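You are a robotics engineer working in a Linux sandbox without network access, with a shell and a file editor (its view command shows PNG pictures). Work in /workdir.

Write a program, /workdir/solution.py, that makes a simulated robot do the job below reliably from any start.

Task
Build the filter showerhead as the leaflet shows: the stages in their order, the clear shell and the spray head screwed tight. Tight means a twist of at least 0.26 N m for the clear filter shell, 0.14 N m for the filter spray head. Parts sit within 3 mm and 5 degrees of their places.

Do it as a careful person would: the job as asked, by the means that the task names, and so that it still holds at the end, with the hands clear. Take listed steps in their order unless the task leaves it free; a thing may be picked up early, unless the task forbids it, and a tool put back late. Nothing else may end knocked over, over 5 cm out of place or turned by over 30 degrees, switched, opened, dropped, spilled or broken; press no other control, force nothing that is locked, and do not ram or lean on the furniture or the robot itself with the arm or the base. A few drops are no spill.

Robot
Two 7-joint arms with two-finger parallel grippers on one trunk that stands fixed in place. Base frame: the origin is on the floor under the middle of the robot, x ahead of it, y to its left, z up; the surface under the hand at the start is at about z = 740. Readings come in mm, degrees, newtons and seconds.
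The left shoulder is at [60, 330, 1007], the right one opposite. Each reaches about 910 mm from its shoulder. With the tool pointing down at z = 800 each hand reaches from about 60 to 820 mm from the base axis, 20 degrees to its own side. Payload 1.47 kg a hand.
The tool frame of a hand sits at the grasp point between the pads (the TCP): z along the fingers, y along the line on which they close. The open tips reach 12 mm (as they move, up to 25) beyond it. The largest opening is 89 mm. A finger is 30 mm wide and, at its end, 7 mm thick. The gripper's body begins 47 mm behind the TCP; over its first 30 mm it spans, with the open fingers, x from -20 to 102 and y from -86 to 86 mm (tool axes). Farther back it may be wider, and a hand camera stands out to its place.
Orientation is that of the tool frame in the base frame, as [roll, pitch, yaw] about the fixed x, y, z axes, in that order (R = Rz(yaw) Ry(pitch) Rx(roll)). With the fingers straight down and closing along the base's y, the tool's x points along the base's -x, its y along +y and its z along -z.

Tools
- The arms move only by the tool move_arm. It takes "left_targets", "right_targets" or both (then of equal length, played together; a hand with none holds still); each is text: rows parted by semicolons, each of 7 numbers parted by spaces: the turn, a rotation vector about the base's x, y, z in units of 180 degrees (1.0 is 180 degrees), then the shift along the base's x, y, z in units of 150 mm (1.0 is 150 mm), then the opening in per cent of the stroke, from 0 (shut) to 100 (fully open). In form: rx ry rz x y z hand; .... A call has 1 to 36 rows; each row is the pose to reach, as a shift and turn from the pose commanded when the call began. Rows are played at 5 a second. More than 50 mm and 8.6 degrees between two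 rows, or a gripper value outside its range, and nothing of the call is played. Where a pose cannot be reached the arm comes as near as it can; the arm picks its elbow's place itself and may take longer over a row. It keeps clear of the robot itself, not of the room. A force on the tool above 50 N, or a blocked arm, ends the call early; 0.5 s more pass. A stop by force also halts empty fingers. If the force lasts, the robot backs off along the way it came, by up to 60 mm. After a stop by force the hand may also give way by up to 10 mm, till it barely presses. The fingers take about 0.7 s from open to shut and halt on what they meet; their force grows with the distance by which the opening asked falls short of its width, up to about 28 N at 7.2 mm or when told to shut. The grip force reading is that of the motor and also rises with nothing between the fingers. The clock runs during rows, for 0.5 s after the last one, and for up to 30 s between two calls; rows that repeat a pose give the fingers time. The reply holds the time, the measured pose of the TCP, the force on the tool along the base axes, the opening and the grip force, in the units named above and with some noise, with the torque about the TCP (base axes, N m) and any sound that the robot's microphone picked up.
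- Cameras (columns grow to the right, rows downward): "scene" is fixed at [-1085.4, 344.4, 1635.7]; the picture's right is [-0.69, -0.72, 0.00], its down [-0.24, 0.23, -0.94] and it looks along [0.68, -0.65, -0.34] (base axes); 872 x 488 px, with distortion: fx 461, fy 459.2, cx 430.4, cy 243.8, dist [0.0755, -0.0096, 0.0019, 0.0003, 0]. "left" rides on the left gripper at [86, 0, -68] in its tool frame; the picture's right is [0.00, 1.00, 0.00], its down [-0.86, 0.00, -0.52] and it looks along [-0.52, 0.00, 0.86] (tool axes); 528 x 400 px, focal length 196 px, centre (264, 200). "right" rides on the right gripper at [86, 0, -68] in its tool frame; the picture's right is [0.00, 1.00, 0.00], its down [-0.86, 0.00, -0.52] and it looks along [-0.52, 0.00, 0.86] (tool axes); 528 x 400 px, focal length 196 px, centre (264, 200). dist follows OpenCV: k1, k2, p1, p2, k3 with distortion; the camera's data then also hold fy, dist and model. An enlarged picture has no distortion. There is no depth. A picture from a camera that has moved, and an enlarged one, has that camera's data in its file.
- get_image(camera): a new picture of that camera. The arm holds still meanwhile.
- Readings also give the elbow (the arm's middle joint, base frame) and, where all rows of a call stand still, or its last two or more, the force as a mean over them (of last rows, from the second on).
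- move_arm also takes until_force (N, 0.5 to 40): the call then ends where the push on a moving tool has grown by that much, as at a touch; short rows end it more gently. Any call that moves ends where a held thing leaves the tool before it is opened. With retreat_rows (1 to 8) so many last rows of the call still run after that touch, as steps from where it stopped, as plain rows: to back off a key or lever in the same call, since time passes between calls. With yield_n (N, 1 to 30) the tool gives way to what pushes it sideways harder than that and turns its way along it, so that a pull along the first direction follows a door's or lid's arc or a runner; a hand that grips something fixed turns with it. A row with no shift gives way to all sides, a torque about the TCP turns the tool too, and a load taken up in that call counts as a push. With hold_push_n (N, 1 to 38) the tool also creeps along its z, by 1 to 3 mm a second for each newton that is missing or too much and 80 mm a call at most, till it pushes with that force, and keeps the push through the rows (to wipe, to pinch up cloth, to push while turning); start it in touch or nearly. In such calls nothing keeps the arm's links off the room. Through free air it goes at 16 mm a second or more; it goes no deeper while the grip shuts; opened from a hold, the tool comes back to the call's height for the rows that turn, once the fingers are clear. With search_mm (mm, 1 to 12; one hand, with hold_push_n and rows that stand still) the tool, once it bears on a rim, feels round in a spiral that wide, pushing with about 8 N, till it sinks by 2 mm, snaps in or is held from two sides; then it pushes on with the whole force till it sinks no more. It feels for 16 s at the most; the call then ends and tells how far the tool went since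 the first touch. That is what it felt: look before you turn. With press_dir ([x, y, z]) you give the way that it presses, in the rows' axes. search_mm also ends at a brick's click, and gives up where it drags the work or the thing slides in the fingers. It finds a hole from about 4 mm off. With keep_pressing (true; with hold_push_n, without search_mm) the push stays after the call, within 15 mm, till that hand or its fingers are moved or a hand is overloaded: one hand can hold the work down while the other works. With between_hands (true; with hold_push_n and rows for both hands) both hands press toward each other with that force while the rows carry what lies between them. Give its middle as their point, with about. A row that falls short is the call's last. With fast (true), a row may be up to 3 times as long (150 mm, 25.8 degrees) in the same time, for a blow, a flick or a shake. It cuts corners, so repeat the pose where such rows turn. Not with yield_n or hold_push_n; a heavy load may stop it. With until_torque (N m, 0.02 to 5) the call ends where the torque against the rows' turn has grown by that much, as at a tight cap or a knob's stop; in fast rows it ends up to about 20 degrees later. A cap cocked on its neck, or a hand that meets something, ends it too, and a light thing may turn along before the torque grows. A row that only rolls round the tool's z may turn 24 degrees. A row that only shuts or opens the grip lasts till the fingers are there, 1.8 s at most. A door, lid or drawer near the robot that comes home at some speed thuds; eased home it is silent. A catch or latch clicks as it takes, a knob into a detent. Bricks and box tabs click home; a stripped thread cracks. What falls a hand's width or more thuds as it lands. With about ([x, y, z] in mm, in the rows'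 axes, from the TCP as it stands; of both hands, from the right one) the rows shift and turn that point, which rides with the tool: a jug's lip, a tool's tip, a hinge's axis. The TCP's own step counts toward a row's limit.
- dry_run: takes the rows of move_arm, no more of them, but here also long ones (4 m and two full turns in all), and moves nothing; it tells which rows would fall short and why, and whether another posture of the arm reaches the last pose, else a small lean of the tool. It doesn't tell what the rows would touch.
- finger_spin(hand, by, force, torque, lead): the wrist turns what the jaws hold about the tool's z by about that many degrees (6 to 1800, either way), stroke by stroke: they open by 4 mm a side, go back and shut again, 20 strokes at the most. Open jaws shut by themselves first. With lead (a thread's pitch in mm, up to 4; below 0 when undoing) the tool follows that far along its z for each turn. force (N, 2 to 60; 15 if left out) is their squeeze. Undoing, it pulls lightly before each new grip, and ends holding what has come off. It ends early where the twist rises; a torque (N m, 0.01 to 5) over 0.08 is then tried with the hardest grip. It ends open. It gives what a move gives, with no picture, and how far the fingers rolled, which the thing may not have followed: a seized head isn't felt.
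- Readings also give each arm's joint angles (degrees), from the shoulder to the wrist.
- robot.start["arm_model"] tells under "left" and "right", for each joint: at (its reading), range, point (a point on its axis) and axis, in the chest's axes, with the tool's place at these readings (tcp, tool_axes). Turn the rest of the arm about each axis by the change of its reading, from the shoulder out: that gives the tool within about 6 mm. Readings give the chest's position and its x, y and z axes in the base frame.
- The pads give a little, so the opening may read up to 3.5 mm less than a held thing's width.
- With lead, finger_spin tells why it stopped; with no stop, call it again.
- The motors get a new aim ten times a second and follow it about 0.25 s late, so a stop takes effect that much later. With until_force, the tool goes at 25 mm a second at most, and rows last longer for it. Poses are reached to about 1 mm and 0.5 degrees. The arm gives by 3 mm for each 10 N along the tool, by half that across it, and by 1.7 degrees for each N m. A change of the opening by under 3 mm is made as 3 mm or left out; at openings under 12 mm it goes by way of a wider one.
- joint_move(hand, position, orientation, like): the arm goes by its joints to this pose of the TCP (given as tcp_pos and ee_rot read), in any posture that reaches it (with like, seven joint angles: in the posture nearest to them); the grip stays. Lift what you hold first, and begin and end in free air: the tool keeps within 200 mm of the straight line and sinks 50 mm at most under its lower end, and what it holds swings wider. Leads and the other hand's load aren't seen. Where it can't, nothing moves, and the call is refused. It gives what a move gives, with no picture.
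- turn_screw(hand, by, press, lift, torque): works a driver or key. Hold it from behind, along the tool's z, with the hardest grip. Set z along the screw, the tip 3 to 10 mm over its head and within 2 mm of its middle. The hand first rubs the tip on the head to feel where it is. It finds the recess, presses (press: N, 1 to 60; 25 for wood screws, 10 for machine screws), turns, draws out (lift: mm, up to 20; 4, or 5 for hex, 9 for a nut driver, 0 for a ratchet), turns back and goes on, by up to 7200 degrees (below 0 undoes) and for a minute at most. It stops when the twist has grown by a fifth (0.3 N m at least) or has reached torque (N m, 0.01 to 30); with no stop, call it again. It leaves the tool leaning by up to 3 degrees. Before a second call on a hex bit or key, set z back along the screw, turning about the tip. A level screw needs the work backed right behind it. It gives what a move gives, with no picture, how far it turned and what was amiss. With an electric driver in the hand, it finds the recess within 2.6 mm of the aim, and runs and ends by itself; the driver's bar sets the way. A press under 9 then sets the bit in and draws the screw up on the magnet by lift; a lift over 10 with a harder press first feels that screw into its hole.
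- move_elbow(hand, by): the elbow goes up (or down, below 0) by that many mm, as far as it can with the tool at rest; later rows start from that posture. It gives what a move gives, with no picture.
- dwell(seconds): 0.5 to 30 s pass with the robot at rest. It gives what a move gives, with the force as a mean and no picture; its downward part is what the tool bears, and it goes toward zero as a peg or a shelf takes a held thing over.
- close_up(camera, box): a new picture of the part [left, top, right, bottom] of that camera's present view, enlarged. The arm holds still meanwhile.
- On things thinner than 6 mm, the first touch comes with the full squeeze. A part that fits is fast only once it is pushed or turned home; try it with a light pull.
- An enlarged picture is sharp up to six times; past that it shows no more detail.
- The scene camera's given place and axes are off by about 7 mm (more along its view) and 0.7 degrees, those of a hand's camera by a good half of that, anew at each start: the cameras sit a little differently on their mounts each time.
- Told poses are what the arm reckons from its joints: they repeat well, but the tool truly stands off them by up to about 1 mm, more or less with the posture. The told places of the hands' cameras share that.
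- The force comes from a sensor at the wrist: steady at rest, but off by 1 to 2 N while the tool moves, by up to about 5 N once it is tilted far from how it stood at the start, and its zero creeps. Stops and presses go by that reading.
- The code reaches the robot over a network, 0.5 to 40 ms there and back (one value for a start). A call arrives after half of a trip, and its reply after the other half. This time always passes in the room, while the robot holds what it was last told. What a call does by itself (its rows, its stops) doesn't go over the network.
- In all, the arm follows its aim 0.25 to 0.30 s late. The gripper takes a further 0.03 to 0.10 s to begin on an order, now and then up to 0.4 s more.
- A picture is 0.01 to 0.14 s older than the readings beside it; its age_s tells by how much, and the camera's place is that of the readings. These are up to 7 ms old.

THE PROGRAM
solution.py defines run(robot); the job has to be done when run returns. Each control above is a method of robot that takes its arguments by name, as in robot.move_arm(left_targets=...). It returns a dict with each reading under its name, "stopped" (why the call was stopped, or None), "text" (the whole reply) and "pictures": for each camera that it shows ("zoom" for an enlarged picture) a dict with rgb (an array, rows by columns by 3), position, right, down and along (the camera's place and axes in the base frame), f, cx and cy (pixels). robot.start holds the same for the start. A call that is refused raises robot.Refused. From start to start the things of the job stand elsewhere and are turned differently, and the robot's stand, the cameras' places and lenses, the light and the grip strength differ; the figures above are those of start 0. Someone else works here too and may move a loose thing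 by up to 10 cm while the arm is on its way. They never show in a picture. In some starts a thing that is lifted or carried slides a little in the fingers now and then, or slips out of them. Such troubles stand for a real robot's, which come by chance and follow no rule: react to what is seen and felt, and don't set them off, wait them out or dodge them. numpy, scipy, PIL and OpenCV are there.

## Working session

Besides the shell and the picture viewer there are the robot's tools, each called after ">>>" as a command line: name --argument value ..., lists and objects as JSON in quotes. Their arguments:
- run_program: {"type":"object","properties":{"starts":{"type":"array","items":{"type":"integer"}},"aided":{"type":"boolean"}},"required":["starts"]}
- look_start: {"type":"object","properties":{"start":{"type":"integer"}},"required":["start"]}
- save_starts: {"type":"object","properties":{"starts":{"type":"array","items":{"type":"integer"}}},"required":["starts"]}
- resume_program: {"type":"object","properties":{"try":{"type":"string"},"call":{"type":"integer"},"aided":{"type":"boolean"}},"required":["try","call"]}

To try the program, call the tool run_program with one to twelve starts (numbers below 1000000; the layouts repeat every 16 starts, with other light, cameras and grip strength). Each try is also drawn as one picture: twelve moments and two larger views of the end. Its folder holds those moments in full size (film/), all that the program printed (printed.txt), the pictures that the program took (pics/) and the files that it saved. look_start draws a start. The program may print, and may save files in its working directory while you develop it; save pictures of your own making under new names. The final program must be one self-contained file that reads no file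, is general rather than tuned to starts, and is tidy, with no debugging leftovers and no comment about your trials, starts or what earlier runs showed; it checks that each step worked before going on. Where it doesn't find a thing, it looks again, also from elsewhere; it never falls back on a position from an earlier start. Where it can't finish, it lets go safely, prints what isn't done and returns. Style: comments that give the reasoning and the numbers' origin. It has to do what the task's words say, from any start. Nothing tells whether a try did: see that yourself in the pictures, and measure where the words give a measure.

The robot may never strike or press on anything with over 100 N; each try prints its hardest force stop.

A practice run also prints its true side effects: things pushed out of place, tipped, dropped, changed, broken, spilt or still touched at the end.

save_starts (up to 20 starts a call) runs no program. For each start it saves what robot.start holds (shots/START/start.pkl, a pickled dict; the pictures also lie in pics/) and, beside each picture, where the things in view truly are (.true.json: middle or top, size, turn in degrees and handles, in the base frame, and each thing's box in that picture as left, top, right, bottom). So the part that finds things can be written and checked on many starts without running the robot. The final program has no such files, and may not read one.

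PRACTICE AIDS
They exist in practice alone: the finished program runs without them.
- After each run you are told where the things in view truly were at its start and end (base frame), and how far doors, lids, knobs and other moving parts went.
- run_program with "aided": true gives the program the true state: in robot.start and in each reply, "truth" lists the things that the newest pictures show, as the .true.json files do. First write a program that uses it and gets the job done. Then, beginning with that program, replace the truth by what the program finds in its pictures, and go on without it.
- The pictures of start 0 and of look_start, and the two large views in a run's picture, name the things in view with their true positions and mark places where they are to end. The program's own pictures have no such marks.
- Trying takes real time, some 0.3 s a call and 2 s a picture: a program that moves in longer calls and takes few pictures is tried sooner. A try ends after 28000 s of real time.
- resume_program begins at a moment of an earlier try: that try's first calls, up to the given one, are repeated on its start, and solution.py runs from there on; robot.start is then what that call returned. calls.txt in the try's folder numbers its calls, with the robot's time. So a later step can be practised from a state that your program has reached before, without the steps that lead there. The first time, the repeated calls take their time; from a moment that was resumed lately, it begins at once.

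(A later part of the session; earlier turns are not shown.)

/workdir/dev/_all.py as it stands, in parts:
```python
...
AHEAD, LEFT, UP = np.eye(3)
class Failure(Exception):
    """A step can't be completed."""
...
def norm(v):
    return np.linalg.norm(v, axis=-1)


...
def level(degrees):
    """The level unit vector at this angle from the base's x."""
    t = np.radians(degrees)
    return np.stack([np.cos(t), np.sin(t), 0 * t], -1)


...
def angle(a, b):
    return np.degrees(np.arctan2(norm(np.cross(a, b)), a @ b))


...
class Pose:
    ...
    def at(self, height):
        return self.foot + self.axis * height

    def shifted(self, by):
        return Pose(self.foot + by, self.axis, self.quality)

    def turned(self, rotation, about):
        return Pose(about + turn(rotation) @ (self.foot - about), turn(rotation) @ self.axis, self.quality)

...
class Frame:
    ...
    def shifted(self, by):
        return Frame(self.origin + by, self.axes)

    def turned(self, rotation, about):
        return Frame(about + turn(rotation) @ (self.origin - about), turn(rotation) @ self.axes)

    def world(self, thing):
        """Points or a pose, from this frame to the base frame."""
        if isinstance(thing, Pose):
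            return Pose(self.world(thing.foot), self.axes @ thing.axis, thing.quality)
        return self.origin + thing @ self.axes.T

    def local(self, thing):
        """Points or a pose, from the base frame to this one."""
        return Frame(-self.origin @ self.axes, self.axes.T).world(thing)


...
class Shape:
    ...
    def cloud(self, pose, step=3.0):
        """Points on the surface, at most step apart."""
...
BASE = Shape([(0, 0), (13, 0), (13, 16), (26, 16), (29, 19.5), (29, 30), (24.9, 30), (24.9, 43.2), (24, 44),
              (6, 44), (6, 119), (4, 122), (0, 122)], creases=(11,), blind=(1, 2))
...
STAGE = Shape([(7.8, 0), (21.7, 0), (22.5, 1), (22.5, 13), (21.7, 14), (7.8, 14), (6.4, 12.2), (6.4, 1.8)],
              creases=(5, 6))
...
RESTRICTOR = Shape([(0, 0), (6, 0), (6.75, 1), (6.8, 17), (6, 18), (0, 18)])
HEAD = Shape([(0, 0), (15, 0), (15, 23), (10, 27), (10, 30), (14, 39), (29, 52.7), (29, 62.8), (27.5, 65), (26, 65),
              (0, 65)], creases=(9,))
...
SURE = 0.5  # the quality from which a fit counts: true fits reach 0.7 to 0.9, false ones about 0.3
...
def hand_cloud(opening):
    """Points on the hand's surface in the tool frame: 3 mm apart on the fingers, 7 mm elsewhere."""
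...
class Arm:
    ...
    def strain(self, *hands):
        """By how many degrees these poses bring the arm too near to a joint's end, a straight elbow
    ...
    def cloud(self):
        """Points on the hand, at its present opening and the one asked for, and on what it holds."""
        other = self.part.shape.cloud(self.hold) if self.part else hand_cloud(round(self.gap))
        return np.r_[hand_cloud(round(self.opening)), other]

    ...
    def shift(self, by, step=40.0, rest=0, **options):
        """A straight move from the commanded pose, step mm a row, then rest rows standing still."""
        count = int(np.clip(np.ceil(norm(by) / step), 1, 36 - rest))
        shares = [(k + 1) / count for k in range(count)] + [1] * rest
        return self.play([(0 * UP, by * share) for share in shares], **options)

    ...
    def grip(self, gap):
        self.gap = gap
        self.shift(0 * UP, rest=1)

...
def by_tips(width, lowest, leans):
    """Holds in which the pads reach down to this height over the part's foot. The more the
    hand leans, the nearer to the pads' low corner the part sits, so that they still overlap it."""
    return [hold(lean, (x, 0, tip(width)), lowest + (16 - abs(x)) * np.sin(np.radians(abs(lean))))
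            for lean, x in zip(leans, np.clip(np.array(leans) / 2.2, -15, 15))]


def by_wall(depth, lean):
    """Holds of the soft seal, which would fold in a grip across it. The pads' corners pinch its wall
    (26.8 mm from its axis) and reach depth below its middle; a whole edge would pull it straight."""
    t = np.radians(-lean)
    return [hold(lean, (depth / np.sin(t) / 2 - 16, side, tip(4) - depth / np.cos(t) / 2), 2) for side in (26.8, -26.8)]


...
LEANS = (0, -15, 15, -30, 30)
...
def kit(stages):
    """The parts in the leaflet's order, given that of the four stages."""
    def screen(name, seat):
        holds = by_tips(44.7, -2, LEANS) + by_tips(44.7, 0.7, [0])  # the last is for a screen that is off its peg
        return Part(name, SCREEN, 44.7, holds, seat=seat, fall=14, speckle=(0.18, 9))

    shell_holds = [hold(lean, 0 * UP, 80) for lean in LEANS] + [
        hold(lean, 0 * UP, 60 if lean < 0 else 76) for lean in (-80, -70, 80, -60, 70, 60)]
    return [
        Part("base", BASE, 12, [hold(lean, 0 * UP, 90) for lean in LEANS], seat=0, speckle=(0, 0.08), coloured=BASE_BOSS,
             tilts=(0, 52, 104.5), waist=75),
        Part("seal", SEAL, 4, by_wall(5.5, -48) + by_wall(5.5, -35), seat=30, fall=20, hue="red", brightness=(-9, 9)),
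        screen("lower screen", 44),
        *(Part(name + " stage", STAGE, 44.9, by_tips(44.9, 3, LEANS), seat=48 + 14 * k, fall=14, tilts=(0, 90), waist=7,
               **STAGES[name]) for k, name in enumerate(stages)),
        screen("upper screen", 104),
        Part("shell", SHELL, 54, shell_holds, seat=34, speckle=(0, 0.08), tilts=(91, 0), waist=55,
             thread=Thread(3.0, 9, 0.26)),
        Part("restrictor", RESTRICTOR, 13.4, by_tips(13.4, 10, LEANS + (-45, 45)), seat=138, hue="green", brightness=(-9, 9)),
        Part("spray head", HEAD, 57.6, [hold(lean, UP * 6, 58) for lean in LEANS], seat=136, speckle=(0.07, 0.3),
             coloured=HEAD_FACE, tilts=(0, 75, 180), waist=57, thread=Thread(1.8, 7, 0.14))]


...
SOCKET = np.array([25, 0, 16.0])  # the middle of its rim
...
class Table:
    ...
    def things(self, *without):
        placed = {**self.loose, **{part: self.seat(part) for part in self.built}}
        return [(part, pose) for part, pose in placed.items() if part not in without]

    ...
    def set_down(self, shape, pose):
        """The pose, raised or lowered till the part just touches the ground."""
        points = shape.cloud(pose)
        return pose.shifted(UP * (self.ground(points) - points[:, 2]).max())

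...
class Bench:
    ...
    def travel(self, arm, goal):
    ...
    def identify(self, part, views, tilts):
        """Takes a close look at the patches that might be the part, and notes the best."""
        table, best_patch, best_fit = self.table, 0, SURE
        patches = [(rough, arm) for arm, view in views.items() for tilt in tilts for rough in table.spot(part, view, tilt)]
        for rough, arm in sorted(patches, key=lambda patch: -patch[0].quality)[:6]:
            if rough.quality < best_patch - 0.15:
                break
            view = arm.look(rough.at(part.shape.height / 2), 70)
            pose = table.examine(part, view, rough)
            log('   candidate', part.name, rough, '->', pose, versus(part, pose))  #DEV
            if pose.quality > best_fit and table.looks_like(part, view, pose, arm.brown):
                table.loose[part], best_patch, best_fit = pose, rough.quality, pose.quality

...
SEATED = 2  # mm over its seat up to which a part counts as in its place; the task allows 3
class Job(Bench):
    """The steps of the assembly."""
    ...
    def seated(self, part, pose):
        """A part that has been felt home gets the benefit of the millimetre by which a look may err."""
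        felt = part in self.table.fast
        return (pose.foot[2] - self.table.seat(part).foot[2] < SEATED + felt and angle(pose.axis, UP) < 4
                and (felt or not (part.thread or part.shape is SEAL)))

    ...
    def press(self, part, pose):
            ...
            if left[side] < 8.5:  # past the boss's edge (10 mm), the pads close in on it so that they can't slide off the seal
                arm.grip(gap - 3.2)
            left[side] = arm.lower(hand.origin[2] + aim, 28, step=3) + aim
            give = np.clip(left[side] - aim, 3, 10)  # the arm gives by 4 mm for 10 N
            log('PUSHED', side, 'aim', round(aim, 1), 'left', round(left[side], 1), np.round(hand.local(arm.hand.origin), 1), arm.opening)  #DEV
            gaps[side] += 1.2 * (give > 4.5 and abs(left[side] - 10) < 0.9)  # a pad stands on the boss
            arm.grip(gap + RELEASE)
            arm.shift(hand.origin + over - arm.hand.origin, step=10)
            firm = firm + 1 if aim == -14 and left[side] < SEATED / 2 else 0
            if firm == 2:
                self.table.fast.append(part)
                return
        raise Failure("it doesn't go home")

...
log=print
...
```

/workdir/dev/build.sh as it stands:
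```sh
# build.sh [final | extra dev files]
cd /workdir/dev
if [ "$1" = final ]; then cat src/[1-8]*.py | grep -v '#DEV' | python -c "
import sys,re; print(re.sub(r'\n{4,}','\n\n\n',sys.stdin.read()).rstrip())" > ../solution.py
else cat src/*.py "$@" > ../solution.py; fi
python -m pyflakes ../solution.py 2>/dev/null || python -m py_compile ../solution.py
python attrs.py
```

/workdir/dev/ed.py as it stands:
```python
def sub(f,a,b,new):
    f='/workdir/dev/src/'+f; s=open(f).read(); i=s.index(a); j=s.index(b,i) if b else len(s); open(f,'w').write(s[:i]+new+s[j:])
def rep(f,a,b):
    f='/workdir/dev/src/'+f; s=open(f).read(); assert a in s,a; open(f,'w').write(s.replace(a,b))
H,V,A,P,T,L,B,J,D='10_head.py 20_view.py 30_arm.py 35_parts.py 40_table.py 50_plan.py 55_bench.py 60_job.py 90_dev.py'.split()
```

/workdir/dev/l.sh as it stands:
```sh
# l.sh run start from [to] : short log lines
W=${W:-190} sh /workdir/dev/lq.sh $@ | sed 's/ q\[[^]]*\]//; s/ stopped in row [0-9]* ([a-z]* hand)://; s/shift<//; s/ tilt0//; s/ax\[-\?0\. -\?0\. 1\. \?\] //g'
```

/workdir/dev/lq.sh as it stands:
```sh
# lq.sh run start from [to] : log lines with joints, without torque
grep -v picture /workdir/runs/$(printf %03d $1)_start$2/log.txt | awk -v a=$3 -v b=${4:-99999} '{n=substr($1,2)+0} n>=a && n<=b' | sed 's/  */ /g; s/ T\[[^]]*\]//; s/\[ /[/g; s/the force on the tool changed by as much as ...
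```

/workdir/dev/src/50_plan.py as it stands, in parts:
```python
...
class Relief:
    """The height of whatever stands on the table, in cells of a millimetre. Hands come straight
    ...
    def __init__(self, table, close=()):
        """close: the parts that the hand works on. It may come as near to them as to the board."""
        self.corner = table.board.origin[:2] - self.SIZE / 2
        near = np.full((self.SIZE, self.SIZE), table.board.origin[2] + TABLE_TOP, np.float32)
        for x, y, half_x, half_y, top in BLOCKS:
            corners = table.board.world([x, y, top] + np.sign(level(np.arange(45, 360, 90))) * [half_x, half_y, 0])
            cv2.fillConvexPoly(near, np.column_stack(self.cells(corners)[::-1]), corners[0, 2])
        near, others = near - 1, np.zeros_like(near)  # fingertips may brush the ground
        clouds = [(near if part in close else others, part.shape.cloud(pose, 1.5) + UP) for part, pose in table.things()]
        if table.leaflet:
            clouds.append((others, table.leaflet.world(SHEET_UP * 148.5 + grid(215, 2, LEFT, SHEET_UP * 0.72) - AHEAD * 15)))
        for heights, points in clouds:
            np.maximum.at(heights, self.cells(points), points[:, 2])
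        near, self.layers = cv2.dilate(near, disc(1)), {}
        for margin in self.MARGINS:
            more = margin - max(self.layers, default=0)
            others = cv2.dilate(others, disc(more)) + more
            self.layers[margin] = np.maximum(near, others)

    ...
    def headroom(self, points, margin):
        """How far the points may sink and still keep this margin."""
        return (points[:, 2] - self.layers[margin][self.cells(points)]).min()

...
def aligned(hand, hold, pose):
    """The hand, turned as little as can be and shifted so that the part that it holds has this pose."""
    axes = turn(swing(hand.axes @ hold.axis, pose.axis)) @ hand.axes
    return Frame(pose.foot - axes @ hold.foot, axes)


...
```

>>> resume_program --try "045_start24" --call 111 --aided true

```text
start 24: the program ran to its end; ended at 262 s after 38 calls; force stops 0; side effects: none; picture: runs/051_start24/film.png
truly, at the start (base frame, mm): shower filter base middle [419.0, -40.0, 809.0], turned -90.0 degrees; filter housing seal middle [309.0, 84.0, 757.0], turned -90.0 degrees; steel filter screen middle [309.0, 175.0, 758.0], turned -90.0 degrees; cotton filter stage middle [309.0, -337.0, 747.0], turned -146.0 degrees; copper filter stage middle [536.0, 290.0, 747.0], turned -147.0 degrees; carbon filter stage middle [390.0, -198.0, 755.0], turned 32.0 degrees; mineral filter stage middle [412.0, 252.0, 747.0], turned -63.0 degrees; steel filter screen middle [309.0, -255.0, 758.0], turned -90.0 degrees; flow restrictor middle [364.0, -36.0, 757.0], turned 120.0 degrees; clear filter shell middle [505.0, -50.0, 776.0], turned -70.0 degrees; filter spray head middle [486.0, 56.0, 780.0], turned -35.0 degrees; brown work board middle [394.0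, -40.0, 752.0], turned -90.0 degrees; shower filter leaflet middle [719.0, -95.0, 873.0], turned -98.0 degrees
truly, at the end (base frame, mm): shower filter base middle [419.0, -40.0, 809.0], turned -90.0 degrees; filter housing seal middle [394.0, 60.0, 750.0], turned 42.0 degrees; steel filter screen middle [309.0, 175.0, 758.0], turned -90.0 degrees; cotton filter stage middle [309.0, -337.0, 747.0], turned -146.0 degrees; copper filter stage middle [536.0, 290.0, 747.0], turned -147.0 degrees; carbon filter stage middle [390.0, -198.0, 755.0], turned 32.0 degrees; mineral filter stage middle [412.0, 252.0, 747.0], turned -63.0 degrees; steel filter screen middle [309.0, -255.0, 758.0], turned -90.0 degrees; flow restrictor middle [364.0, -36.0, 757.0], turned 120.0 degrees; clear filter shell middle [505.0, -50.0, 776.0], turned -68.0 degrees; filter spray head middle [486.0, 56.0, 780.0], turned -35.0 degrees
#130 held
#141 fail 2.2 -30 there is no room to take it
#145 fail 2.2 -15 there is no room to take it
#149 fail 2.0 -6 there is no room to take it
149 calls 11 pictures 87 s, cpu 17
```

```bash
cd /workdir/dev && sh l.sh 51 24 111 | grep -E 'PRINT|CRASH|INSPECT|HOLD|candidate|lower<pick|grip<pick| pick' | cut -c1-190
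```

```text
#119 INSPECT seal [394.5 60.6 748. ] q0.00 -> [394.1 59.2 748.1] q0.82 ERR[0.1 -0.8 0.2] true tilt 0 yaw 44.0
#123 lower<pick<fetch r t225 p[387.2 86.2 776. ] w180 tilt48 F[0.3 0. 0.6] op21.6 g0.0
#125 grip<pick<fetch r t226 p[387.3 86.2 775.9] w180 tilt48 F[0.3 0.3 0.1] op3.3 g23.4
#126 pick<fetch<_build r t228 p[386.8 86.1 795.8] w180 tilt48 F[0.3 0.2 -0.1] op3.3 g23.8
#130 HOLD seal [392.8 59.7 807.7] q0.81 -> [392.1 58.4 808.5] q0.82 ERR[0.1 -0.6 -0.4] true tilt 1 yaw 42.0 | [392.1 58.4 808.5] q0.82 [391.6 59.4 8
#130 PRINT held 2.2 -48 3.3
#141 PRINT fail 2.2 -30 there is no room to take it
#145 PRINT fail 2.2 -15 there is no room to take it
#149 PRINT fail 2.0 -6 there is no room to take it
```

```bash
cd /workdir/runs && for d in 049_start*; do echo -n "${d#049_start}: "; awk '/PUSHED/{printf "%s ", $7} /STACK seal/{s=$0} END{sub(/.*STACK seal/,"",s); sub(/ERR.*true/,"",s); gsub(/ +/," ",s); sub(/\] \[[^]]*\]/,"]",s); print "|" s}' $d/log.txt | cut -c1-170; done; cd ../dev; sh l.sh 49 40 150 200 | grep -E 'PRESS|PUSHED|lower<|grip<' | cut -c1-150 | head -20
```

```text
32: -0.0 0.6 -0.0 0.2 0.5 1.0 | [0. 0. 1.] ax[0.05 0.04 1. ] q0.93 tilt 0 yaw -104.0 colour 0.9
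34: -0.8 0.9 -1.6 0.8 | [0. 0. 1.] ax[0. 0. 1.] q0.98 tilt 1 yaw -106.0 colour 0.96
35: 0.8 -1.3 | [0. 0. 0.5] ax[ 0.02 -0.05 1. ] q0.96 tilt 0 yaw -106.0 colour 0.9
36: 2.4 0.1 -1.8 0.2 -0.2 | [0. 0. 0.5] ax[0. 0. 1.] q0.97 tilt 0 yaw -87.0 colour 0.95
37: 2.9 -3.9 0.9 | [0. 0. 1.] ax[0.04 0.02 1. ] q0.97 tilt 1 yaw -106.0 colour 0.95
39: 7.3 6.0 1.6 -0.2 -0.7 | [0. 0. 1.] ax[0.02 0. 1. ] q0.98 tilt 0 yaw 30.0 colour 0.93
40: 8.1 5.2 2.3 1.6 1.2 1.0 1.2 1.1 -0.0 1.1 1.6 1.1 -1.4 1.3 0.9 0.2 | [0. 0. 1.] ax[0.04 0. 1. ] q0.95 tilt 0 yaw 2.0 colour 0.92
42: 4.2 1.4 0.4 0.2 | [0. 0. 0.5] ax[0.02 0. 1. ] q0.97 tilt 0 yaw -107.0 colour 0.92
44: 8.8 17.3 6.2 3.3 1.3 0.3 0.9 0.1 0.2 | [0. 0. 1.] ax[0.05 0. 1. ] q0.94 tilt 0 yaw -90.0 colour 0.91
45: 4.1 0.7 -0.2 -4.4 0.1 -0.2 | [0. 0. 1.] ax[-0. 0.04 1. ] q0.97 tilt 0 yaw -104.0 colour 0.92
46: 9.2 6.1 2.3 -0.1 0.2 | [0. 0. 1.] ax[-0.02 -0.02 1. ] q0.96 tilt 0 yaw -105.0 colour 0.94
47: |
#156 lower<press l t297 p[447.5 -33.7 805. ] w195 F[-1.2 0.3 6.5] op46.8 g1.2
#157 lower<press l t298 p[447. -33.7 805.4] w195 F[0.9 -0.1 1.2] op46.3 g0.4
#158 grip<press l t299 p[446.8 -33.3 806. ] w195 F[-0.1 0.7 2.7] op42.4 g3.5
#159 lower<press l t301 p[447.6 -33.5 805.9] w195 tilt1 F[-1.6 1.8 3.8] op42.4 g0.5 (force)
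#159 PUSHED 0 aim -14 left 1.2 [1. -0.2 -1.2] 42.4
#160 grip<press l t303 p[447.4 -33.4 806. ] w195 tilt1 F[0.4 -0.2 -0.1] op54.5 g0.1
#170 lower<press l t322 p[392.9 -48.7 804.9] w15 F[-2. 1.7 6.9] op47.2 g2.3
#171 lower<press l t323 p[392.9 -48.5 805.3] w15 F[-0.5 0.6 1.5] op46.8 g0.7
#172 grip<press l t324 p[392.5 -48.9 806.1] w15 F[-0.8 0.4 2.8] op42.4 g2.1
#173 lower<press l t326 p[392.5 -50. 805.8] w16 tilt1 F[-1.8 2.1 4.5] op42.4 g1.1 (force)
#173 PUSHED 1 aim -14 left 1.1 [0.5 -1.5 -1.1] 42.4
#174 grip<press l t328 p[392.4 -50. 805.9] w16 tilt1 F[0. -0.3 0. ] op54.5 g0.1
#181 lower<press l t344 p[447.5 -34.2 805.1] w195 F[-1.8 0.7 7.5] op46.8 g0.9
#182 lower<press l t345 p[447.3 -34.1 805.4] w195 F[-0.6 0. 1.1] op46.3 g0.4
#183 grip<press l t346 p[447.3 -33.5 806.2] w195 F[1.8 0.5 2.6] op42.0 g2.0
#184 lower<press l t348 p[448.7 -34.5 804.7] w195 tilt1 F[-5. 4.3 28.3] op46.1 g7.5
#185 lower<press l t350 p[447. -34.2 806. ] w195 F[1.1 -0.6 3.4] op43.5 g0.6 the held thing left the tool; the commanded
#185 PUSHED 0 aim -14 left -0.0 [0.2 0.3 -1.3] 43.5
#186 grip<press l t351 p[445.9 -33.4 803.7] w195 tilt1 F[0.1 -0.1 -0.2] op54.5 g0.0
#193 lower<press l t367 p[392.5 -48.7 804.7] w15 F[-2.7 1.4 7.4] op47.6 g2.0
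```

```bash
cd /workdir/dev && python - <<'E'
from ed import *
rep(J,'left[side] < SEATED / 2 else 0','left[side] < SEATED else 0')
rep(J,'angle(pose.axis, UP) < 4\n','angle(pose.axis, UP) < 4 + felt\n')
rep(J,'the benefit of the millimetre by which','the benefit of the millimetre and degree by which')
rep(L,'near - 1, np','near - 1.5, np')
rep(P,'by_tips(44.7, -2, LEANS) + by_tips(44.7, 0.7, [0])  # the last is','by_tips(44.7, -2.5, LEANS) + by_tips(44.7, 0, LEANS)  # the latter are')
rep(P,'''by_wall(5.5, -48) + by_wall(5.5, -35), seat=30''','''seal_holds, seat=30''')
rep(P,'''    shell_holds = [''','''    seal_holds = by_wall(5.5, -48) + by_wall(5.5, -35) + by_wall(2.2, -48)  # the last are for a seal that is off its rails
    shell_holds = [''')
rep(B,'self.table, 0, SURE\n','self.table, 0, 0.9 * SURE\n')
E
cat > x3.py <<'E'
_pick = Job.pick
_done = set()
def _chaos(self, part, plan):
    _pick(self, part, plan)
    if part in _done or sys._getframe(1).f_code.co_name != 'fetch': return
    _done.add(part)
    arm, table = self.arm, self.table
    rng = np.random.default_rng(int(abs(arm.mount_error).sum() * 1e6) + len(_done))
    if rng.random() < (0.5 if part.shape is STAGE else 0): return
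    mode = rng.choice(['drop', 'shift'])
    if mode == 'drop':
        arm.shift(UP * rng.uniform(0, 12))
    else:
        now = arm.hand.world(arm.hold); mid = part.shape.height / 2
        for _ in range(200):
            pose = now.turned(arm.hand.axes[:, 1] * rng.choice([-1, 1]) * {BASE: 32, HEAD: 28, RESTRICTOR: 42}.get(part.shape, 0), now.at(mid))
            pose = table.set_down(part.shape, pose.shifted(level(rng.uniform(0, 360)) * rng.uniform(30, 100))).shifted(UP * 4)
            hand = aligned(arm.hand, arm.hold, pose)
            far = all(norm((part.shape.cloud(pose) - q.at(o.shape.height / 2))[:, :2]).min() > max(o.shape.radius, o.shape.height / 2) + 8 for o, q in table.things())
            x = table.board.local(pose.at(mid))[0]
            if far and -150 < x < 150 and norm(table.board.local(pose.at(mid))[:2] - SOCKET[:2]) > 70 and arm.strain(hand) < np.inf and Relief(table).headroom(hand.world(hand_cloud(round(part.width + 16))), 2) > 0:
                self.travel(arm, hand); break
    log('CHAOS', part.name, mode)
    arm.grip(part.width + 12)
    raise Failure('chaos')
Job.pick = _chaos
def print(*a):
    log('PRINT', *a)
    if 'Stopped' in a[0] or 'built' in a[0]: builtins.print(a[0][:70])
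E
sh build.sh x3.py
```

```text
unknown attrs: ['choice', 'default_rng', 'uniform']
unused: [] []
```

>>> run_program --starts '[48,49,50,54,55,57,59,60,61,63]' --aided true

```text
start 48: the program ran to its end; ended at 1380 s after 721 calls; force stops 0; side effects: sf flow on the floor; picture: runs/052_start48/film.png
truly, at the start (base frame, mm): shower filter base middle [438.0, -185.0, 809.0], turned -15.0 degrees; filter housing seal middle [448.0, 34.0, 757.0], turned -89.0 degrees; steel filter screen middle [447.0, 124.0, 758.0], turned -89.0 degrees; cotton filter stage middle [646.0, -382.0, 747.0], turned 108.0 degrees; copper filter stage middle [664.0, 128.0, 755.0], turned 54.0 degrees; carbon filter stage middle [522.0, -179.0, 755.0], turned -167.0 degrees; mineral filter stage middle [576.0, 146.0, 755.0], turned -135.0 degrees; steel filter screen middle [453.0, -306.0, 758.0], turned -89.0 degrees; flow restrictor middle [386.0, -39.0, 757.0], turned -21.0 degrees; clear filter shell middle [607.0, -228.0, 776.0], turned -129.0 degrees; filter spray head middle [654.0, -2.0, 780.0], turned -99.0 degrees; brown work board middle [535.0, -89.0, 752.0], turned -89.0 degrees
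truly, at the end (base frame, mm): shower filter base middle [560.0, -89.0, 809.0], turned -32.0 degrees; filter housing seal middle [561.0, -89.0, 780.0], turned -106.0 degrees; steel filter screen middle [561.0, -89.0, 854.0], turned -70.0 degrees; cotton filter stage middle [560.0, -89.0, 803.0], turned 105.0 degrees; copper filter stage middle [561.0, -89.0, 817.0], turned 51.0 degrees; carbon filter stage middle [560.0, -89.0, 831.0], turned 158.0 degrees; mineral filter stage middle [561.0, -89.0, 845.0], turned -139.0 degrees; flow restrictor middle [387.0, -310.0, 9.0], turned 161.0 degrees; clear filter shell middle [560.0, -89.0, 837.0], turned 69.0 degrees; filter spray head middle [654.0, -2.0, 780.0], turned -99.0 degrees
truly, parts that move: heated towel rail switch slides from 0 (shut) to 13 (open) mm: 0 at the start, 0 to 0 on the way, 0 at the end
Stopped: the restrictor can't be put in its place. Not in place: restr
721 calls 250 pictures 2759 s, cpu 372

start 49: the program ran to its end; ended at 979 s after 517 calls; force stops 0; side effects: none; picture: runs/052_start49/film.png
truly, at the start (base frame, mm): shower filter base middle [290.0, -61.0, 809.0], turned -109.0 degrees; filter housing seal middle [359.0, 134.0, 757.0], turned -90.0 degrees; steel filter screen middle [359.0, 225.0, 758.0], turned -90.0 degrees; cotton filter stage middle [530.0, -254.0, 755.0], turned -17.0 degrees; copper filter stage middle [560.0, 23.0, 755.0], turned 51.0 degrees; carbon filter stage middle [434.0, -77.0, 755.0], turned 95.0 degrees; mineral filter stage middle [415.0, 302.0, 747.0], turned -29.0 degrees; steel filter screen middle [359.0, -205.0, 758.0], turned -90.0 degrees; flow restrictor middle [298.0, 3.0, 757.0], turned -118.0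 degrees; clear filter shell middle [523.0, -97.0, 776.0], turned -48.0 degrees; filter spray head middle [518.0, 167.0, 780.0], turned 16.0 degrees; brown work board middle [444.0, 10.0, 752.0], turned -90.0 degrees
truly, at the end (base frame, mm): shower filter base middle [469.0, 10.0, 809.0], turned -88.0 degrees; filter housing seal middle [469.0, 9.0, 780.0], turned -118.0 degrees; steel filter screen middle [357.0, 225.0, 762.0], turned -88.0 degrees; cotton filter stage middle [469.0, 10.0, 803.0], turned -19.0 degrees; copper filter stage middle [470.0, 10.0, 817.0], turned 99.0 degrees; carbon filter stage middle [469.0, 9.0, 831.0], turned 141.0 degrees; mineral filter stage middle [469.0, 9.0, 845.0], turned -28.0 degrees; steel filter screen middle [470.0, 10.0, 794.0], turned -89.0 degrees; flow restrictor middle [298.0, 3.0, 757.0], turned -118.0 degrees; clear filter shell middle [534.0, -87.0, 776.0], turned 38.0 degrees; filter spray head middle [518.0, 167.0, 780.0], turned 16.0 degrees
truly, parts that move: heated towel rail switch slides from 0 (shut) to 13 (open) mm: 0 at the start, 0 to 0 on the way, 0 at the end
Stopped: the upper screen can't be put in its place. Not in place: upp
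517 calls 186 pictures 1903 s, cpu 260

start 50: the program ran to its end; ended at 1382 s after 705 calls; force stops 0; side effects: none; picture: runs/052_start50/film.png
truly, at the start (base frame, mm): shower filter base middle [480.0, -146.0, 809.0], turned -80.0 degrees; filter housing seal middle [443.0, -18.0, 757.0], turned -92.0 degrees; steel filter screen middle [446.0, 73.0, 758.0], turned -92.0 degrees; cotton filter stage middle [674.0, -412.0, 754.0], turned -47.0 degrees; copper filter stage middle [605.0, 23.0, 755.0], turned -136.0 degrees; carbon filter stage middle [538.0, -240.0, 755.0], turned 88.0 degrees; mineral filter stage middle [514.0, 152.0, 747.0], turned 65.0 degrees; steel filter screen middle [434.0, -357.0, 758.0], turned -92.0 degrees; flow restrictor middle [476.0, -214.0, 757.0], turned -156.0 degrees; clear filter shell middle [648.0, -291.0, 775.0], turned 177.0 degrees; filter spray head middle [639.0, -203.0, 780.0], turned 4.0 degrees; brown work board middle [525.0, -145.0, 752.0], turned -92.0 degrees; shower filter leaflet middle [859.0, -185.0, 873.0], turned -98.0 degrees
truly, at the end (base frame, mm): shower filter base middle [550.0, -145.0, 809.0], turned -95.0 degrees; filter housing seal middle [551.0, -145.0, 780.0], turned -135.0 degrees; steel filter screen middle [550.0, -145.0, 794.0], turned -94.0 degrees; cotton filter stage middle [550.0, -145.0, 803.0], turned -75.0 degrees; copper filter stage middle [550.0, -145.0, 817.0], turned -141.0 degrees; carbon filter stage middle [550.0, -145.0, 831.0], turned 156.0 degrees; mineral filter stage middle [550.0, -145.0, 845.0], turned 65.0 degrees; steel filter screen middle [550.0, -145.0, 854.0], turned -95.0 degrees; flow restrictor middle [504.0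, -272.0, 755.0], turned -141.0 degrees; clear filter shell middle [550.0, -145.0, 837.0], turned 104.0 degrees; filter spray head middle [639.0, -202.0, 780.0], turned 4.0 degrees
Stopped: the restrictor can't be put in its place. Not in place: restr
705 calls 202 pictures 2699 s, cpu 318

start 54: the program ran to its end; ended at 1221 s after 618 calls; force stops 0; side effects: none; picture: runs/052_start54/film.png
truly, at the start (base frame, mm): shower filter base middle [340.0, 6.0, 809.0], turned -81.0 degrees; filter housing seal middle [359.0, 84.0, 757.0], turned -90.0 degrees; steel filter screen middle [359.0, 175.0, 758.0], turned -90.0 degrees; cotton filter stage middle [578.0, -199.0, 755.0], turned -50.0 degrees; copper filter stage middle [507.0, 267.0, 747.0], turned 11.0 degrees; carbon filter stage middle [386.0, -134.0, 755.0], turned 153.0 degrees; mineral filter stage middle [477.0, 158.0, 755.0], turned 78.0 degrees; steel filter screen middle [359.0, -255.0, 758.0], turned -90.0 degrees; flow restrictor middle [438.0, -137.0, 757.0], turned -26.0 degrees; clear filter shell middle [566.0, -114.0, 776.0], turned -123.0 degrees; filter spray head middle [586.0, 222.0, 780.0], turned -98.0 degrees; brown work board middle [444.0, -40.0, 752.0], turned -90.0 degrees; shower filter leaflet middle [749.0, -10.0, 873.0], turned -93.0 degrees
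truly, at the end (base frame, mm): shower filter base middle [470.0, -40.0, 809.0], turned -89.0 degrees; filter housing seal middle [470.0, -40.0, 780.0], turned -103.0 degrees; steel filter screen middle [469.0, -40.0, 794.0], turned -97.0 degrees; cotton filter stage middle [470.0, -40.0, 803.0], turned -50.0 degrees; copper filter stage middle [470.0, -40.0, 817.0], turned -9.0 degrees; carbon filter stage middle [470.0, -40.0, 831.0], turned 162.0 degrees; mineral filter stage middle [470.0, -40.0, 845.0], turned 74.0 degrees; steel filter screen middle [469.0, -40.0, 854.0], turned -90.0 degrees; flow restrictor middle [438.0, -137.0, 757.0], turned -26.0 degrees; clear filter shell middle [550.0, -137.0, 776.0], turned -37.0 degrees; filter spray head middle [586.0, 222.0, 780.0], turned -98.0 degrees
Stopped: it found no way there; nothing moved. Not in place: shell, re
618 calls 187 pictures 2361 s, cpu 315

start 55: the program ran to its end; ended at 639 s after 327 calls; force stops 0; side effects: none; picture: runs/052_start55/film.png
truly, at the start (base frame, mm): shower filter base middle [410.0, -99.0, 809.0], turned 176.0 degrees; filter housing seal middle [459.0, 84.0, 757.0], turned -90.0 degrees; steel filter screen middle [459.0, 175.0, 758.0], turned -90.0 degrees; cotton filter stage middle [584.0, -214.0, 755.0], turned 146.0 degrees; copper filter stage middle [644.0, 143.0, 755.0], turned 143.0 degrees; carbon filter stage middle [376.0, -21.0, 753.0], turned -38.0 degrees; mineral filter stage middle [565.0, 113.0, 755.0], turned -95.0 degrees; steel filter screen middle [459.0, -255.0, 758.0], turned -90.0 degrees; flow restrictor middle [376.0, -269.0, 749.0], turned 75.0 degrees; clear filter shell middle [667.0, -61.0, 776.0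], turned -7.0 degrees; filter spray head middle [602.0, 286.0, 772.0], turned 7.0 degrees; brown work board middle [544.0, -40.0, 752.0], turned -90.0 degrees
truly, at the end (base frame, mm): shower filter base middle [415.0, 24.0, 768.0], turned -164.0 degrees; filter housing seal middle [459.0, 84.0, 757.0], turned -90.0 degrees; steel filter screen middle [459.0, 175.0, 758.0], turned -90.0 degrees; cotton filter stage middle [584.0, -214.0, 755.0], turned 146.0 degrees; copper filter stage middle [644.0, 143.0, 755.0], turned 143.0 degrees; carbon filter stage middle [376.0, -21.0, 753.0], turned -38.0 degrees; mineral filter stage middle [565.0, 113.0, 755.0], turned -95.0 degrees; steel filter screen middle [459.0, -255.0, 758.0], turned -90.0 degrees; flow restrictor middle [376.0, -269.0, 749.0], turned 75.0 degrees; clear filter shell middle [478.0, -166.0, 776.0], turned 154.0 degrees; filter spray head middle [602.0, 286.0, 772.0], turned 7.0 degrees
Stopped: the base can't be put in its place. Not in place: base, seal,
327 calls 210 pictures 1489 s, cpu 368

start 57: the program ran to its end; ended at 1029 s after 512 calls; force stops 0; side effects: none; picture: runs/052_start57/film.png
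truly, at the start (base frame, mm): shower filter base middle [392.0, 34.0, 809.0], turned 56.0 degrees; filter housing seal middle [436.0, 175.0, 757.0], turned -88.0 degrees; steel filter screen middle [433.0, 266.0, 758.0], turned -88.0 degrees; cotton filter stage middle [533.0, -188.0, 755.0], turned -29.0 degrees; copper filter stage middle [704.0, 344.0, 747.0], turned 119.0 degrees; carbon filter stage middle [479.0, -19.0, 755.0], turned -76.0 degrees; mineral filter stage middle [554.0, 353.0, 747.0], turned -99.0 degrees; steel filter screen middle [448.0, -164.0, 758.0], turned -88.0 degrees; flow restrictor middle [481.0, -68.0, 757.0], turned 71.0 degrees; clear filter shell middle [646.0, 4.0, 776.0], turned 120.0 degrees; filter spray head middle [654.0, 175.0, 780.0], turned -21.0 degrees; brown work board middle [526.0, 53.0, 752.0], turned -88.0 degrees
truly, at the end (base frame, mm): shower filter base middle [551.0, 55.0, 809.0], turned -88.0 degrees; filter housing seal middle [551.0, 56.0, 780.0], turned -104.0 degrees; steel filter screen middle [434.0, 266.0, 758.0], turned -88.0 degrees; cotton filter stage middle [533.0, -188.0, 755.0], turned -29.0 degrees; copper filter stage middle [704.0, 344.0, 747.0], turned 119.0 degrees; carbon filter stage middle [479.0, -19.0, 755.0], turned -76.0 degrees; mineral filter stage middle [554.0, 353.0, 747.0], turned -99.0 degrees; steel filter screen middle [448.0, -164.0, 758.0], turned -88.0 degrees; flow restrictor middle [481.0, -68.0, 757.0], turned 71.0 degrees; clear filter shell middle [618.0, -116.0, 776.0], turned 154.0 degrees; filter spray head middle [654.0, 175.0, 780.0], turned -21.0 degrees
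truly, parts that move: heated towel rail switch slides from 0 (shut) to 13 (open) mm: 0 at the start, 0 to 0 on the way, 0 at the end
Stopped: the seal can't be put in its place. Not in place: seal, lower
512 calls 117 pictures 1981 s, cpu 220

start 59: the program ran to its end; ended at 1692 s after 870 calls; force stops 0; side effects: none; picture: runs/052_start59/film.png
truly, at the start (base frame, mm): shower filter base middle [294.0, -84.0, 809.0], turned -26.0 degrees; filter housing seal middle [359.0, 84.0, 757.0], turned -90.0 degrees; steel filter screen middle [359.0, 175.0, 758.0], turned -90.0 degrees; cotton filter stage middle [512.0, -214.0, 755.0], turned 38.0 degrees; copper filter stage middle [503.0, 284.0, 747.0], turned -125.0 degrees; carbon filter stage middle [287.0, 75.0, 755.0], turned 104.0 degrees; mineral filter stage middle [475.0, 104.0, 755.0], turned 76.0 degrees; steel filter screen middle [359.0, -255.0, 758.0], turned -90.0 degrees; flow restrictor middle [325.0, -24.0, 757.0], turned -178.0 degrees; clear filter shell middle [546.0, -24.0, 776.0], turned 90.0 degrees; filter spray head middle [573.0, 65.0, 780.0], turned -178.0 degrees; brown work board middle [444.0, -40.0, 752.0], turned -90.0 degrees
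truly, at the end (base frame, mm): shower filter base middle [469.0, -40.0, 809.0], turned -33.0 degrees; filter housing seal middle [469.0, -40.0, 780.0], turned 79.0 degrees; steel filter screen middle [469.0, -40.0, 854.0], turned -102.0 degrees; cotton filter stage middle [469.0, -40.0, 803.0], turned 37.0 degrees; copper filter stage middle [470.0, -40.0, 817.0], turned -126.0 degrees; carbon filter stage middle [469.0, -40.0, 831.0], turned 104.0 degrees; mineral filter stage middle [469.0, -40.0, 845.0], turned 74.0 degrees; steel filter screen middle [469.0, -40.0, 794.0], turned -76.0 degrees; flow restrictor middle [469.0, -40.0, 895.0], turned -162.0 degrees; clear filter shell middle [469.0, -40.0, 837.0], turned 110.0 degrees; filter spray head middle [469.0, -40.0, 916.0], turned -178.0 degrees
The showerhead is built.
870 calls 226 pictures 3417 s, cpu 347

start 60: the program ran to its end; ended at 1681 s after 802 calls; force stops 0; side effects: none; picture: runs/052_start60/film.png
truly, at the start (base frame, mm): shower filter base middle [491.0, -80.0, 809.0], turned 139.0 degrees; filter housing seal middle [499.0, 56.0, 757.0], turned -90.0 degrees; steel filter screen middle [498.0, 146.0, 758.0], turned -90.0 degrees; cotton filter stage middle [647.0, -387.0, 747.0], turned 178.0 degrees; copper filter stage middle [678.0, 118.0, 755.0], turned -147.0 degrees; carbon filter stage middle [436.0, -229.0, 755.0], turned -109.0 degrees; mineral filter stage middle [580.0, 47.0, 755.0], turned 83.0 degrees; steel filter screen middle [502.0, -284.0, 758.0], turned -90.0 degrees; flow restrictor middle [582.0, -162.0, 757.0], turned -112.0 degrees; clear filter shell middle [666.0, -115.0, 776.0], turned 41.0 degrees; filter spray head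 middle [705.0, -14.0, 780.0], turned 127.0 degrees; brown work board middle [585.0, -68.0, 752.0], turned -90.0 degrees
truly, at the end (base frame, mm): shower filter base middle [611.0, -68.0, 809.0], turned 147.0 degrees; filter housing seal middle [611.0, -69.0, 780.0], turned -59.0 degrees; steel filter screen middle [610.0, -69.0, 794.0], turned -95.0 degrees; cotton filter stage middle [610.0, -69.0, 803.0], turned 153.0 degrees; copper filter stage middle [610.0, -69.0, 817.0], turned 177.0 degrees; carbon filter stage middle [610.0, -68.0, 831.0], turned -116.0 degrees; mineral filter stage middle [610.0, -69.0, 845.0], turned 74.0 degrees; steel filter screen middle [610.0, -69.0, 854.0], turned -94.0 degrees; flow restrictor middle [555.0, -220.0, 755.0], turned -118.0 degrees; clear filter shell middle [611.0, -68.0, 837.0], turned -86.0 degrees; filter spray head middle [705.0, -14.0, 780.0], turned 127.0 degrees
Stopped: the restrictor can't be put in its place. Not in place: restr
802 calls 225 pictures 3129 s, cpu 485

start 61: the program ran to its end; ended at 1446 s after 716 calls; force stops 0; side effects: none; picture: runs/052_start61/film.png
truly, at the start (base frame, mm): shower filter base middle [305.0, 77.0, 809.0], turned -93.0 degrees; filter housing seal middle [309.0, 185.0, 757.0], turned -90.0 degrees; steel filter screen middle [309.0, 275.0, 758.0], turned -90.0 degrees; cotton filter stage middle [508.0, -177.0, 755.0], turned -176.0 degrees; copper filter stage middle [526.0, 310.0, 755.0], turned -126.0 degrees; carbon filter stage middle [231.0, 6.0, 754.0], turned -16.0 degrees; mineral filter stage middle [389.0, 290.0, 755.0], turned 120.0 degrees; steel filter screen middle [309.0, -155.0, 758.0], turned -90.0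 degrees; flow restrictor middle [227.0, -86.0, 749.0], turned -176.0 degrees; clear filter shell middle [448.0, -43.0, 776.0], turned 165.0 degrees; filter spray head middle [465.0, 153.0, 780.0], turned -178.0 degrees; shower filter leaflet middle [682.0, -1.0, 873.0], turned -92.0 degrees; brown work board middle [394.0, 60.0, 752.0], turned -90.0 degrees
truly, at the end (base frame, mm): shower filter base middle [419.0, 60.0, 809.0], turned 92.0 degrees; filter housing seal middle [420.0, 61.0, 780.0], turned -11.0 degrees; steel filter screen middle [419.0, 60.0, 794.0], turned -96.0 degrees; cotton filter stage middle [420.0, 60.0, 803.0], turned 158.0 degrees; copper filter stage middle [419.0, 60.0, 817.0], turned -124.0 degrees; carbon filter stage middle [420.0, 60.0, 831.0], turned 82.0 degrees; mineral filter stage middle [419.0, 60.0, 845.0], turned 115.0 degrees; steel filter screen middle [419.0, 60.0, 854.0], turned -85.0 degrees; flow restrictor middle [227.0, -86.0, 749.0], turned -176.0 degrees; clear filter shell middle [370.0, -206.0, 775.0], turned 177.0 degrees; filter spray head middle [465.0, 153.0, 780.0], turned -178.0 degrees
Stopped: it found no way there; nothing moved. Not in place: shell, re
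716 calls 225 pictures 2683 s, cpu 382

start 63: the program ran to its end; ended at 1261 s after 628 calls; force stops 0; side effects: none; picture: runs/052_start63/film.png
truly, at the start (base frame, mm): shower filter base middle [312.0, 15.0, 809.0], turned 27.0 degrees; filter housing seal middle [309.0, 134.0, 757.0], turned -90.0 degrees; steel filter screen middle [309.0, 225.0, 758.0], turned -90.0 degrees; cotton filter stage middle [339.0, -287.0, 747.0], turned -55.0 degrees; copper filter stage middle [485.0, 306.0, 747.0], turned -75.0 degrees; carbon filter stage middle [433.0, -125.0, 755.0], turned 142.0 degrees; mineral filter stage middle [392.0, 303.0, 747.0], turned -31.0 degrees; steel filter screen middle [309.0, -205.0, 758.0], turned -90.0 degrees; flow restrictor middle [256.0, -254.0, 757.0], turned 142.0 degrees; clear filter shell middle [496.0, 42.0, 776.0], turned 146.0 degrees; filter spray head middle [482.0, 191.0, 780.0], turned -115.0 degrees; brown work board middle [394.0, 10.0, 752.0], turned -90.0 degrees; shower filter leaflet middle [695.0, 12.0, 873.0], turned -84.0 degrees
truly, at the end (base frame, mm): shower filter base middle [419.0, 10.0, 809.0], turned 27.0 degrees; filter housing seal middle [420.0, 10.0, 780.0], turned -36.0 degrees; steel filter screen middle [419.0, 9.0, 794.0], turned -106.0 degrees; cotton filter stage middle [419.0, 10.0, 803.0], turned -59.0 degrees; copper filter stage middle [419.0, 10.0, 817.0], turned 117.0 degrees; carbon filter stage middle [419.0, 10.0, 831.0], turned 138.0 degrees; mineral filter stage middle [419.0, 10.0, 845.0], turned -32.0 degrees; steel filter screen middle [419.0, 10.0, 854.0], turned -89.0 degrees; flow restrictor middle [328.0, -229.0, 755.0], turned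 -120.0 degrees; clear filter shell middle [419.0, 10.0, 837.0], turned -79.0 degrees; filter spray head middle [482.0, 191.0, 780.0], turned -115.0 degrees
Stopped: the restrictor can't be put in its place. Not in place: restr
628 calls 182 pictures 2524 s, cpu 291
```

```bash
cd /workdir/dev; cat > tr.sh <<'E'
# tr.sh run : troubles of each start
for d in /workdir/runs/$(printf %03d $1)_start*; do echo -n "${d##*start}: "; grep -E 'PRINT (Trouble|Stopped|The hands)|CHAOS|CRASH|MOVE' $d/log.txt | grep -v ': chaos' | sed 's/PRINT //; s/Trouble with the [a-z ]*: //; s/ \[.*//; s/CHAOS \(....\)[a-z ]* \(.\)[a-z]*$/<\1 \2>/; s/#[0-9]* </</; s/Not in place.*//' | cut -c1-${W:-42} | tr '\n' ' '; echo; done
E
sh tr.sh 52
```

```text
48: <base s> #147 the hand met something on its way dow #154 MOVE base <seal d> <lowe s> <uppe s> <shel d> <rest d> #650 it isn't in sight. #673 it isn't in sight. #696 it isn't in sight. #719 it isn't in sight. #719 Stopped: the restrictor can't be put  
49: <base s> #116 MOVE base <seal s> <lowe d> <copp d> <uppe d> #495 the upper screen isn't where it was. #502 the upper screen isn't where it was. #509 the upper screen isn't where it was. #516 the upper screen isn't where it was. #516 Stopped: the upper screen can't be pu 
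50: #68 MOVE shell <base d> <seal s> <lowe d> <cott s> #349 it is no longer between the fingers. <carb s> <uppe s> #521 the upper screen isn't where it was. <shel d> <rest s> #683 the restrictor isn't where it was. #690 the restrictor isn't where it was. #697 the restrictor isn't where it was. #704 the restrictor isn't where it was. #704 Stopped: the restrictor can't be put  
54: <base d> <seal d> <lowe d> <copp s> #378 the hand met something on its way dow <carb d> <mine d> <uppe s> #524 the upper screen isn't where it was. #531 the upper screen isn't where it was. #538 the upper screen isn't where it was. <shel s> #605 Stopped: it found no way there; nothi 
55: #68 MOVE shell <base s> #159 it isn't in sight. #212 the fingers don't hold it. #270 it isn't in sight. #324 it isn't in sight. #324 Stopped: the base can't be put in its 
57: #66 MOVE shell <base s> #132 MOVE base <seal s> #509 it isn't in sight. #509 Stopped: the seal can't be put in its 
59: #79 MOVE shell <base d> <seal d> #209 the arm was stopped on its way: stopp #281 the arm was stopped on its way: stopp #311 the arm was stopped on its way: stopp <lowe s> <mine s> <uppe d> <shel d> <rest d> <spra d> 
60: #70 MOVE shell <base d> <seal s> #286 it isn't in sight. <lowe d> <copp s> <mine d> #539 the arm was stopped on its way: stopp <uppe s> <shel s> <rest s> #771 it isn't in sight. #786 the restrictor isn't where it was. #793 the restrictor isn't where it was. #800 the restrictor isn't where it was. #800 Stopped: the restrictor can't be put  
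61: #65 MOVE shell <base s> #148 MOVE base <seal s> <lowe s> #334 the hand met something on its way dow <cott d> <copp d> <carb d> <mine d> <uppe s> <shel s> #662 the arm doesn't reach its aim. #691 the arm doesn't reach its aim. #707 Stopped: it found no way there; nothi 
63: #66 MOVE shell <base d> <seal s> <lowe d> <carb s> <uppe d> <shel d> <rest s> #605 the restrictor isn't where it was. #612 the restrictor isn't where it was. #619 the restrictor isn't where it was. #626 the restrictor isn't where it was. #626 Stopped: the restrictor can't be put  
```

```bash
cd /workdir/dev && W=175 sh lq.sh 52 54 600 618 | grep -v 'settle\|INSPECT\|THERE'; echo; W=175 sh lq.sh 52 61 704 716 | grep -v 'settle\|INSPECT\|THERE'
```

```text
#600 shift<pick<_chaos<fetch l t1172 p[546.4 -141.2 795.2] w56 tilt11 F[-0.7 1.4 0. ] op53.1 g27.4 q[42 56 9 61 -20 67 -68]
#600 PLACING shell 81 winding 225 fall 0.0
#601 follow<travel<vantage<locate_stack l t1178 p[441.1 -131.1 938. ] w146 tilt37 F[-0.5 1.1 0.1] op53.1 g27.5 q[65 10 -16 124 -37 12 51]
#602 follow<travel<vantage<locate_stack l t1183 p[348.6 -120.4 979.6] w225 tilt80 F[-0.4 0.9 0.2] op53.1 g27.8 q[63 50 32 73 -78 129 134] left hand out of reach, approached as
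#603 shift<travel<vantage<locate_stack l t1184 p[348.6 -120.9 1067.8] w225 tilt80 F[-0.2 1. 0.1] op53.1 g27.7 q[65 44 30 69 -80 132 124]
#604 shift<travel<vantage<locate_stack l t1188 p[331.4 401.8 1067.5] w225 tilt81 F[-0.4 0.9 0.3] op53.1 g27.7 q[68 -85 -13 181 -90 112 100] left hand out of reach, approached 
#605 PRINT Stopped: it found no way there; nothing moved. Not in place: shell, restrictor, spray head.
#606 follow<travel<let_go l t1194 p[446.5 111. 995.1] w134 tilt31 F[-0.4 1.2 0.2] op53.1 g27.8 q[116 -88 -60 141 -83 81 34]
#607 follow<travel<let_go l t1200 p[546.6 -141.7 814. ] w56 tilt11 F[-0.6 1.1 0.4] op53.1 g27.5 q[62 57 -26 60 12 68 -82]
#608 follow<travel<let_go l t1201 p[546.1 -141.3 801.3] w56 tilt11 F[-0.5 1.2 0.3] op53.1 g27.7 q[63 58 -28 61 14 67 -83]
#613 shift<lower<let_go l t1208 p[546.5 -141.5 776.4] w55 tilt11 F[-0.3 1.3 0.4] op53.1 g27.9 q[62 60 -27 62 14 64 -83]
#614 shift<grip<release<let_go l t1210 p[546.5 -141.5 776.5] w55 tilt11 F[-0.3 1.4 1.2] op62.4 g0.0 q[62 60 -27 62 14 64 -83]
#615 shift<release<let_go l t1212 p[546.2 -141.3 834.1] w55 tilt11 F[-0.7 1.4 0.8] op62.4 g0.0 q[62 56 -27 60 12 70 -83]
#616 follow<travel<park l t1217 p[355. 362.8 1054.8] w60 tilt1 F[-0.5 1.2 1.2] op62.4 g0.1 q[53 -51 -37 133 -29 92 -94]
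#617 follow<travel<park l t1219 p[330.4 429.2 1067.8] w60 tilt0 F[-0.3 1.3 1.2] op62.4 g0.1 q[48 -58 -39 130 -33 99 -101]
#618 swing_to<park l t1221 p[330. 429.8 1066.6] w60 tilt0 F[-0.6 1.2 1.3] op62.4 g0.1 q[-19 -38 -1 133 -1 84 -139]

#704 follow<travel<vantage<locate_stack r t1420 p[309.4 82.4 964.5] w211 tilt55 F[0.1 -0.1 -1. ] op53.1 g27.9 q[36 24 53 107 -62 99 137] right hand out of reach, approached as
#705 shift<travel<vantage<locate_stack r t1421 p[309.3 82.4 1067.4] w211 tilt55 F[0.3 0. -1.1] op53.1 g27.6 q[36 16 54 99 -58 105 125]
#706 shift<travel<vantage<locate_stack r t1424 p[330.1 -429.2 1066.9] w211 tilt55 F[0.2 -0.1 -0.7] op53.1 g28.0 q[28 -96 -19 172 -65 71 58]
#707 PRINT Stopped: it found no way there; nothing moved. Not in place: shell, restrictor, spray head.
#708 follow<travel<let_go r t1430 p[362.7 -245.6 854.9] w114 tilt5 F[0.4 -0.1 -1.2] op53.1 g27.6 q[94 -59 -71 150 -59 77 -3]
#709 follow<travel<let_go r t1431 p[370.1 -202.1 800.5] w91 tilt18 F[0.1 -0.1 -1.1] op53.1 g27.8 q[122 -49 -89 142 -65 77 -10]
#711 shift<lower<let_go r t1434 p[369.8 -201.9 774.8] w91 tilt19 F[0.2 -0.3 -0.9] op53.1 g27.5 q[126 -50 -94 142 -68 75 -8]
#712 shift<grip<release<let_go r t1435 p[369.8 -201.8 774.9] w91 tilt19 F[0.1 -0.3 -0.4] op62.4 g0.2 q[126 -50 -94 142 -69 75 -8]
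#713 shift<release<let_go r t1438 p[369.4 -202. 832.6] w91 tilt19 F[0.3 0.1 -0.4] op62.4 g0.0 q[119 -49 -82 142 -61 82 -12]
#714 follow<travel<park l t1440 p[329.9 429.7 1066.5] w60 tilt0 F[-0.2 0.1 0.4] op52.8 g0.0 q[-18 -37 -1 133 -1 84 -139]
#715 follow<travel<park r t1443 p[330. -429.8 1067.8] w60 tilt0 F[0.3 0. -0.4] op62.4 g0.0 q[79 -81 -40 126 -48 122 -78]
#716 swing_to<park r t1446 p[330.5 -429.8 1067.5] w60 tilt0 F[0.1 -0.1 -0.6] op62.4 g0.0 q[-19 -37 -1 133 -1 84 -140]
```

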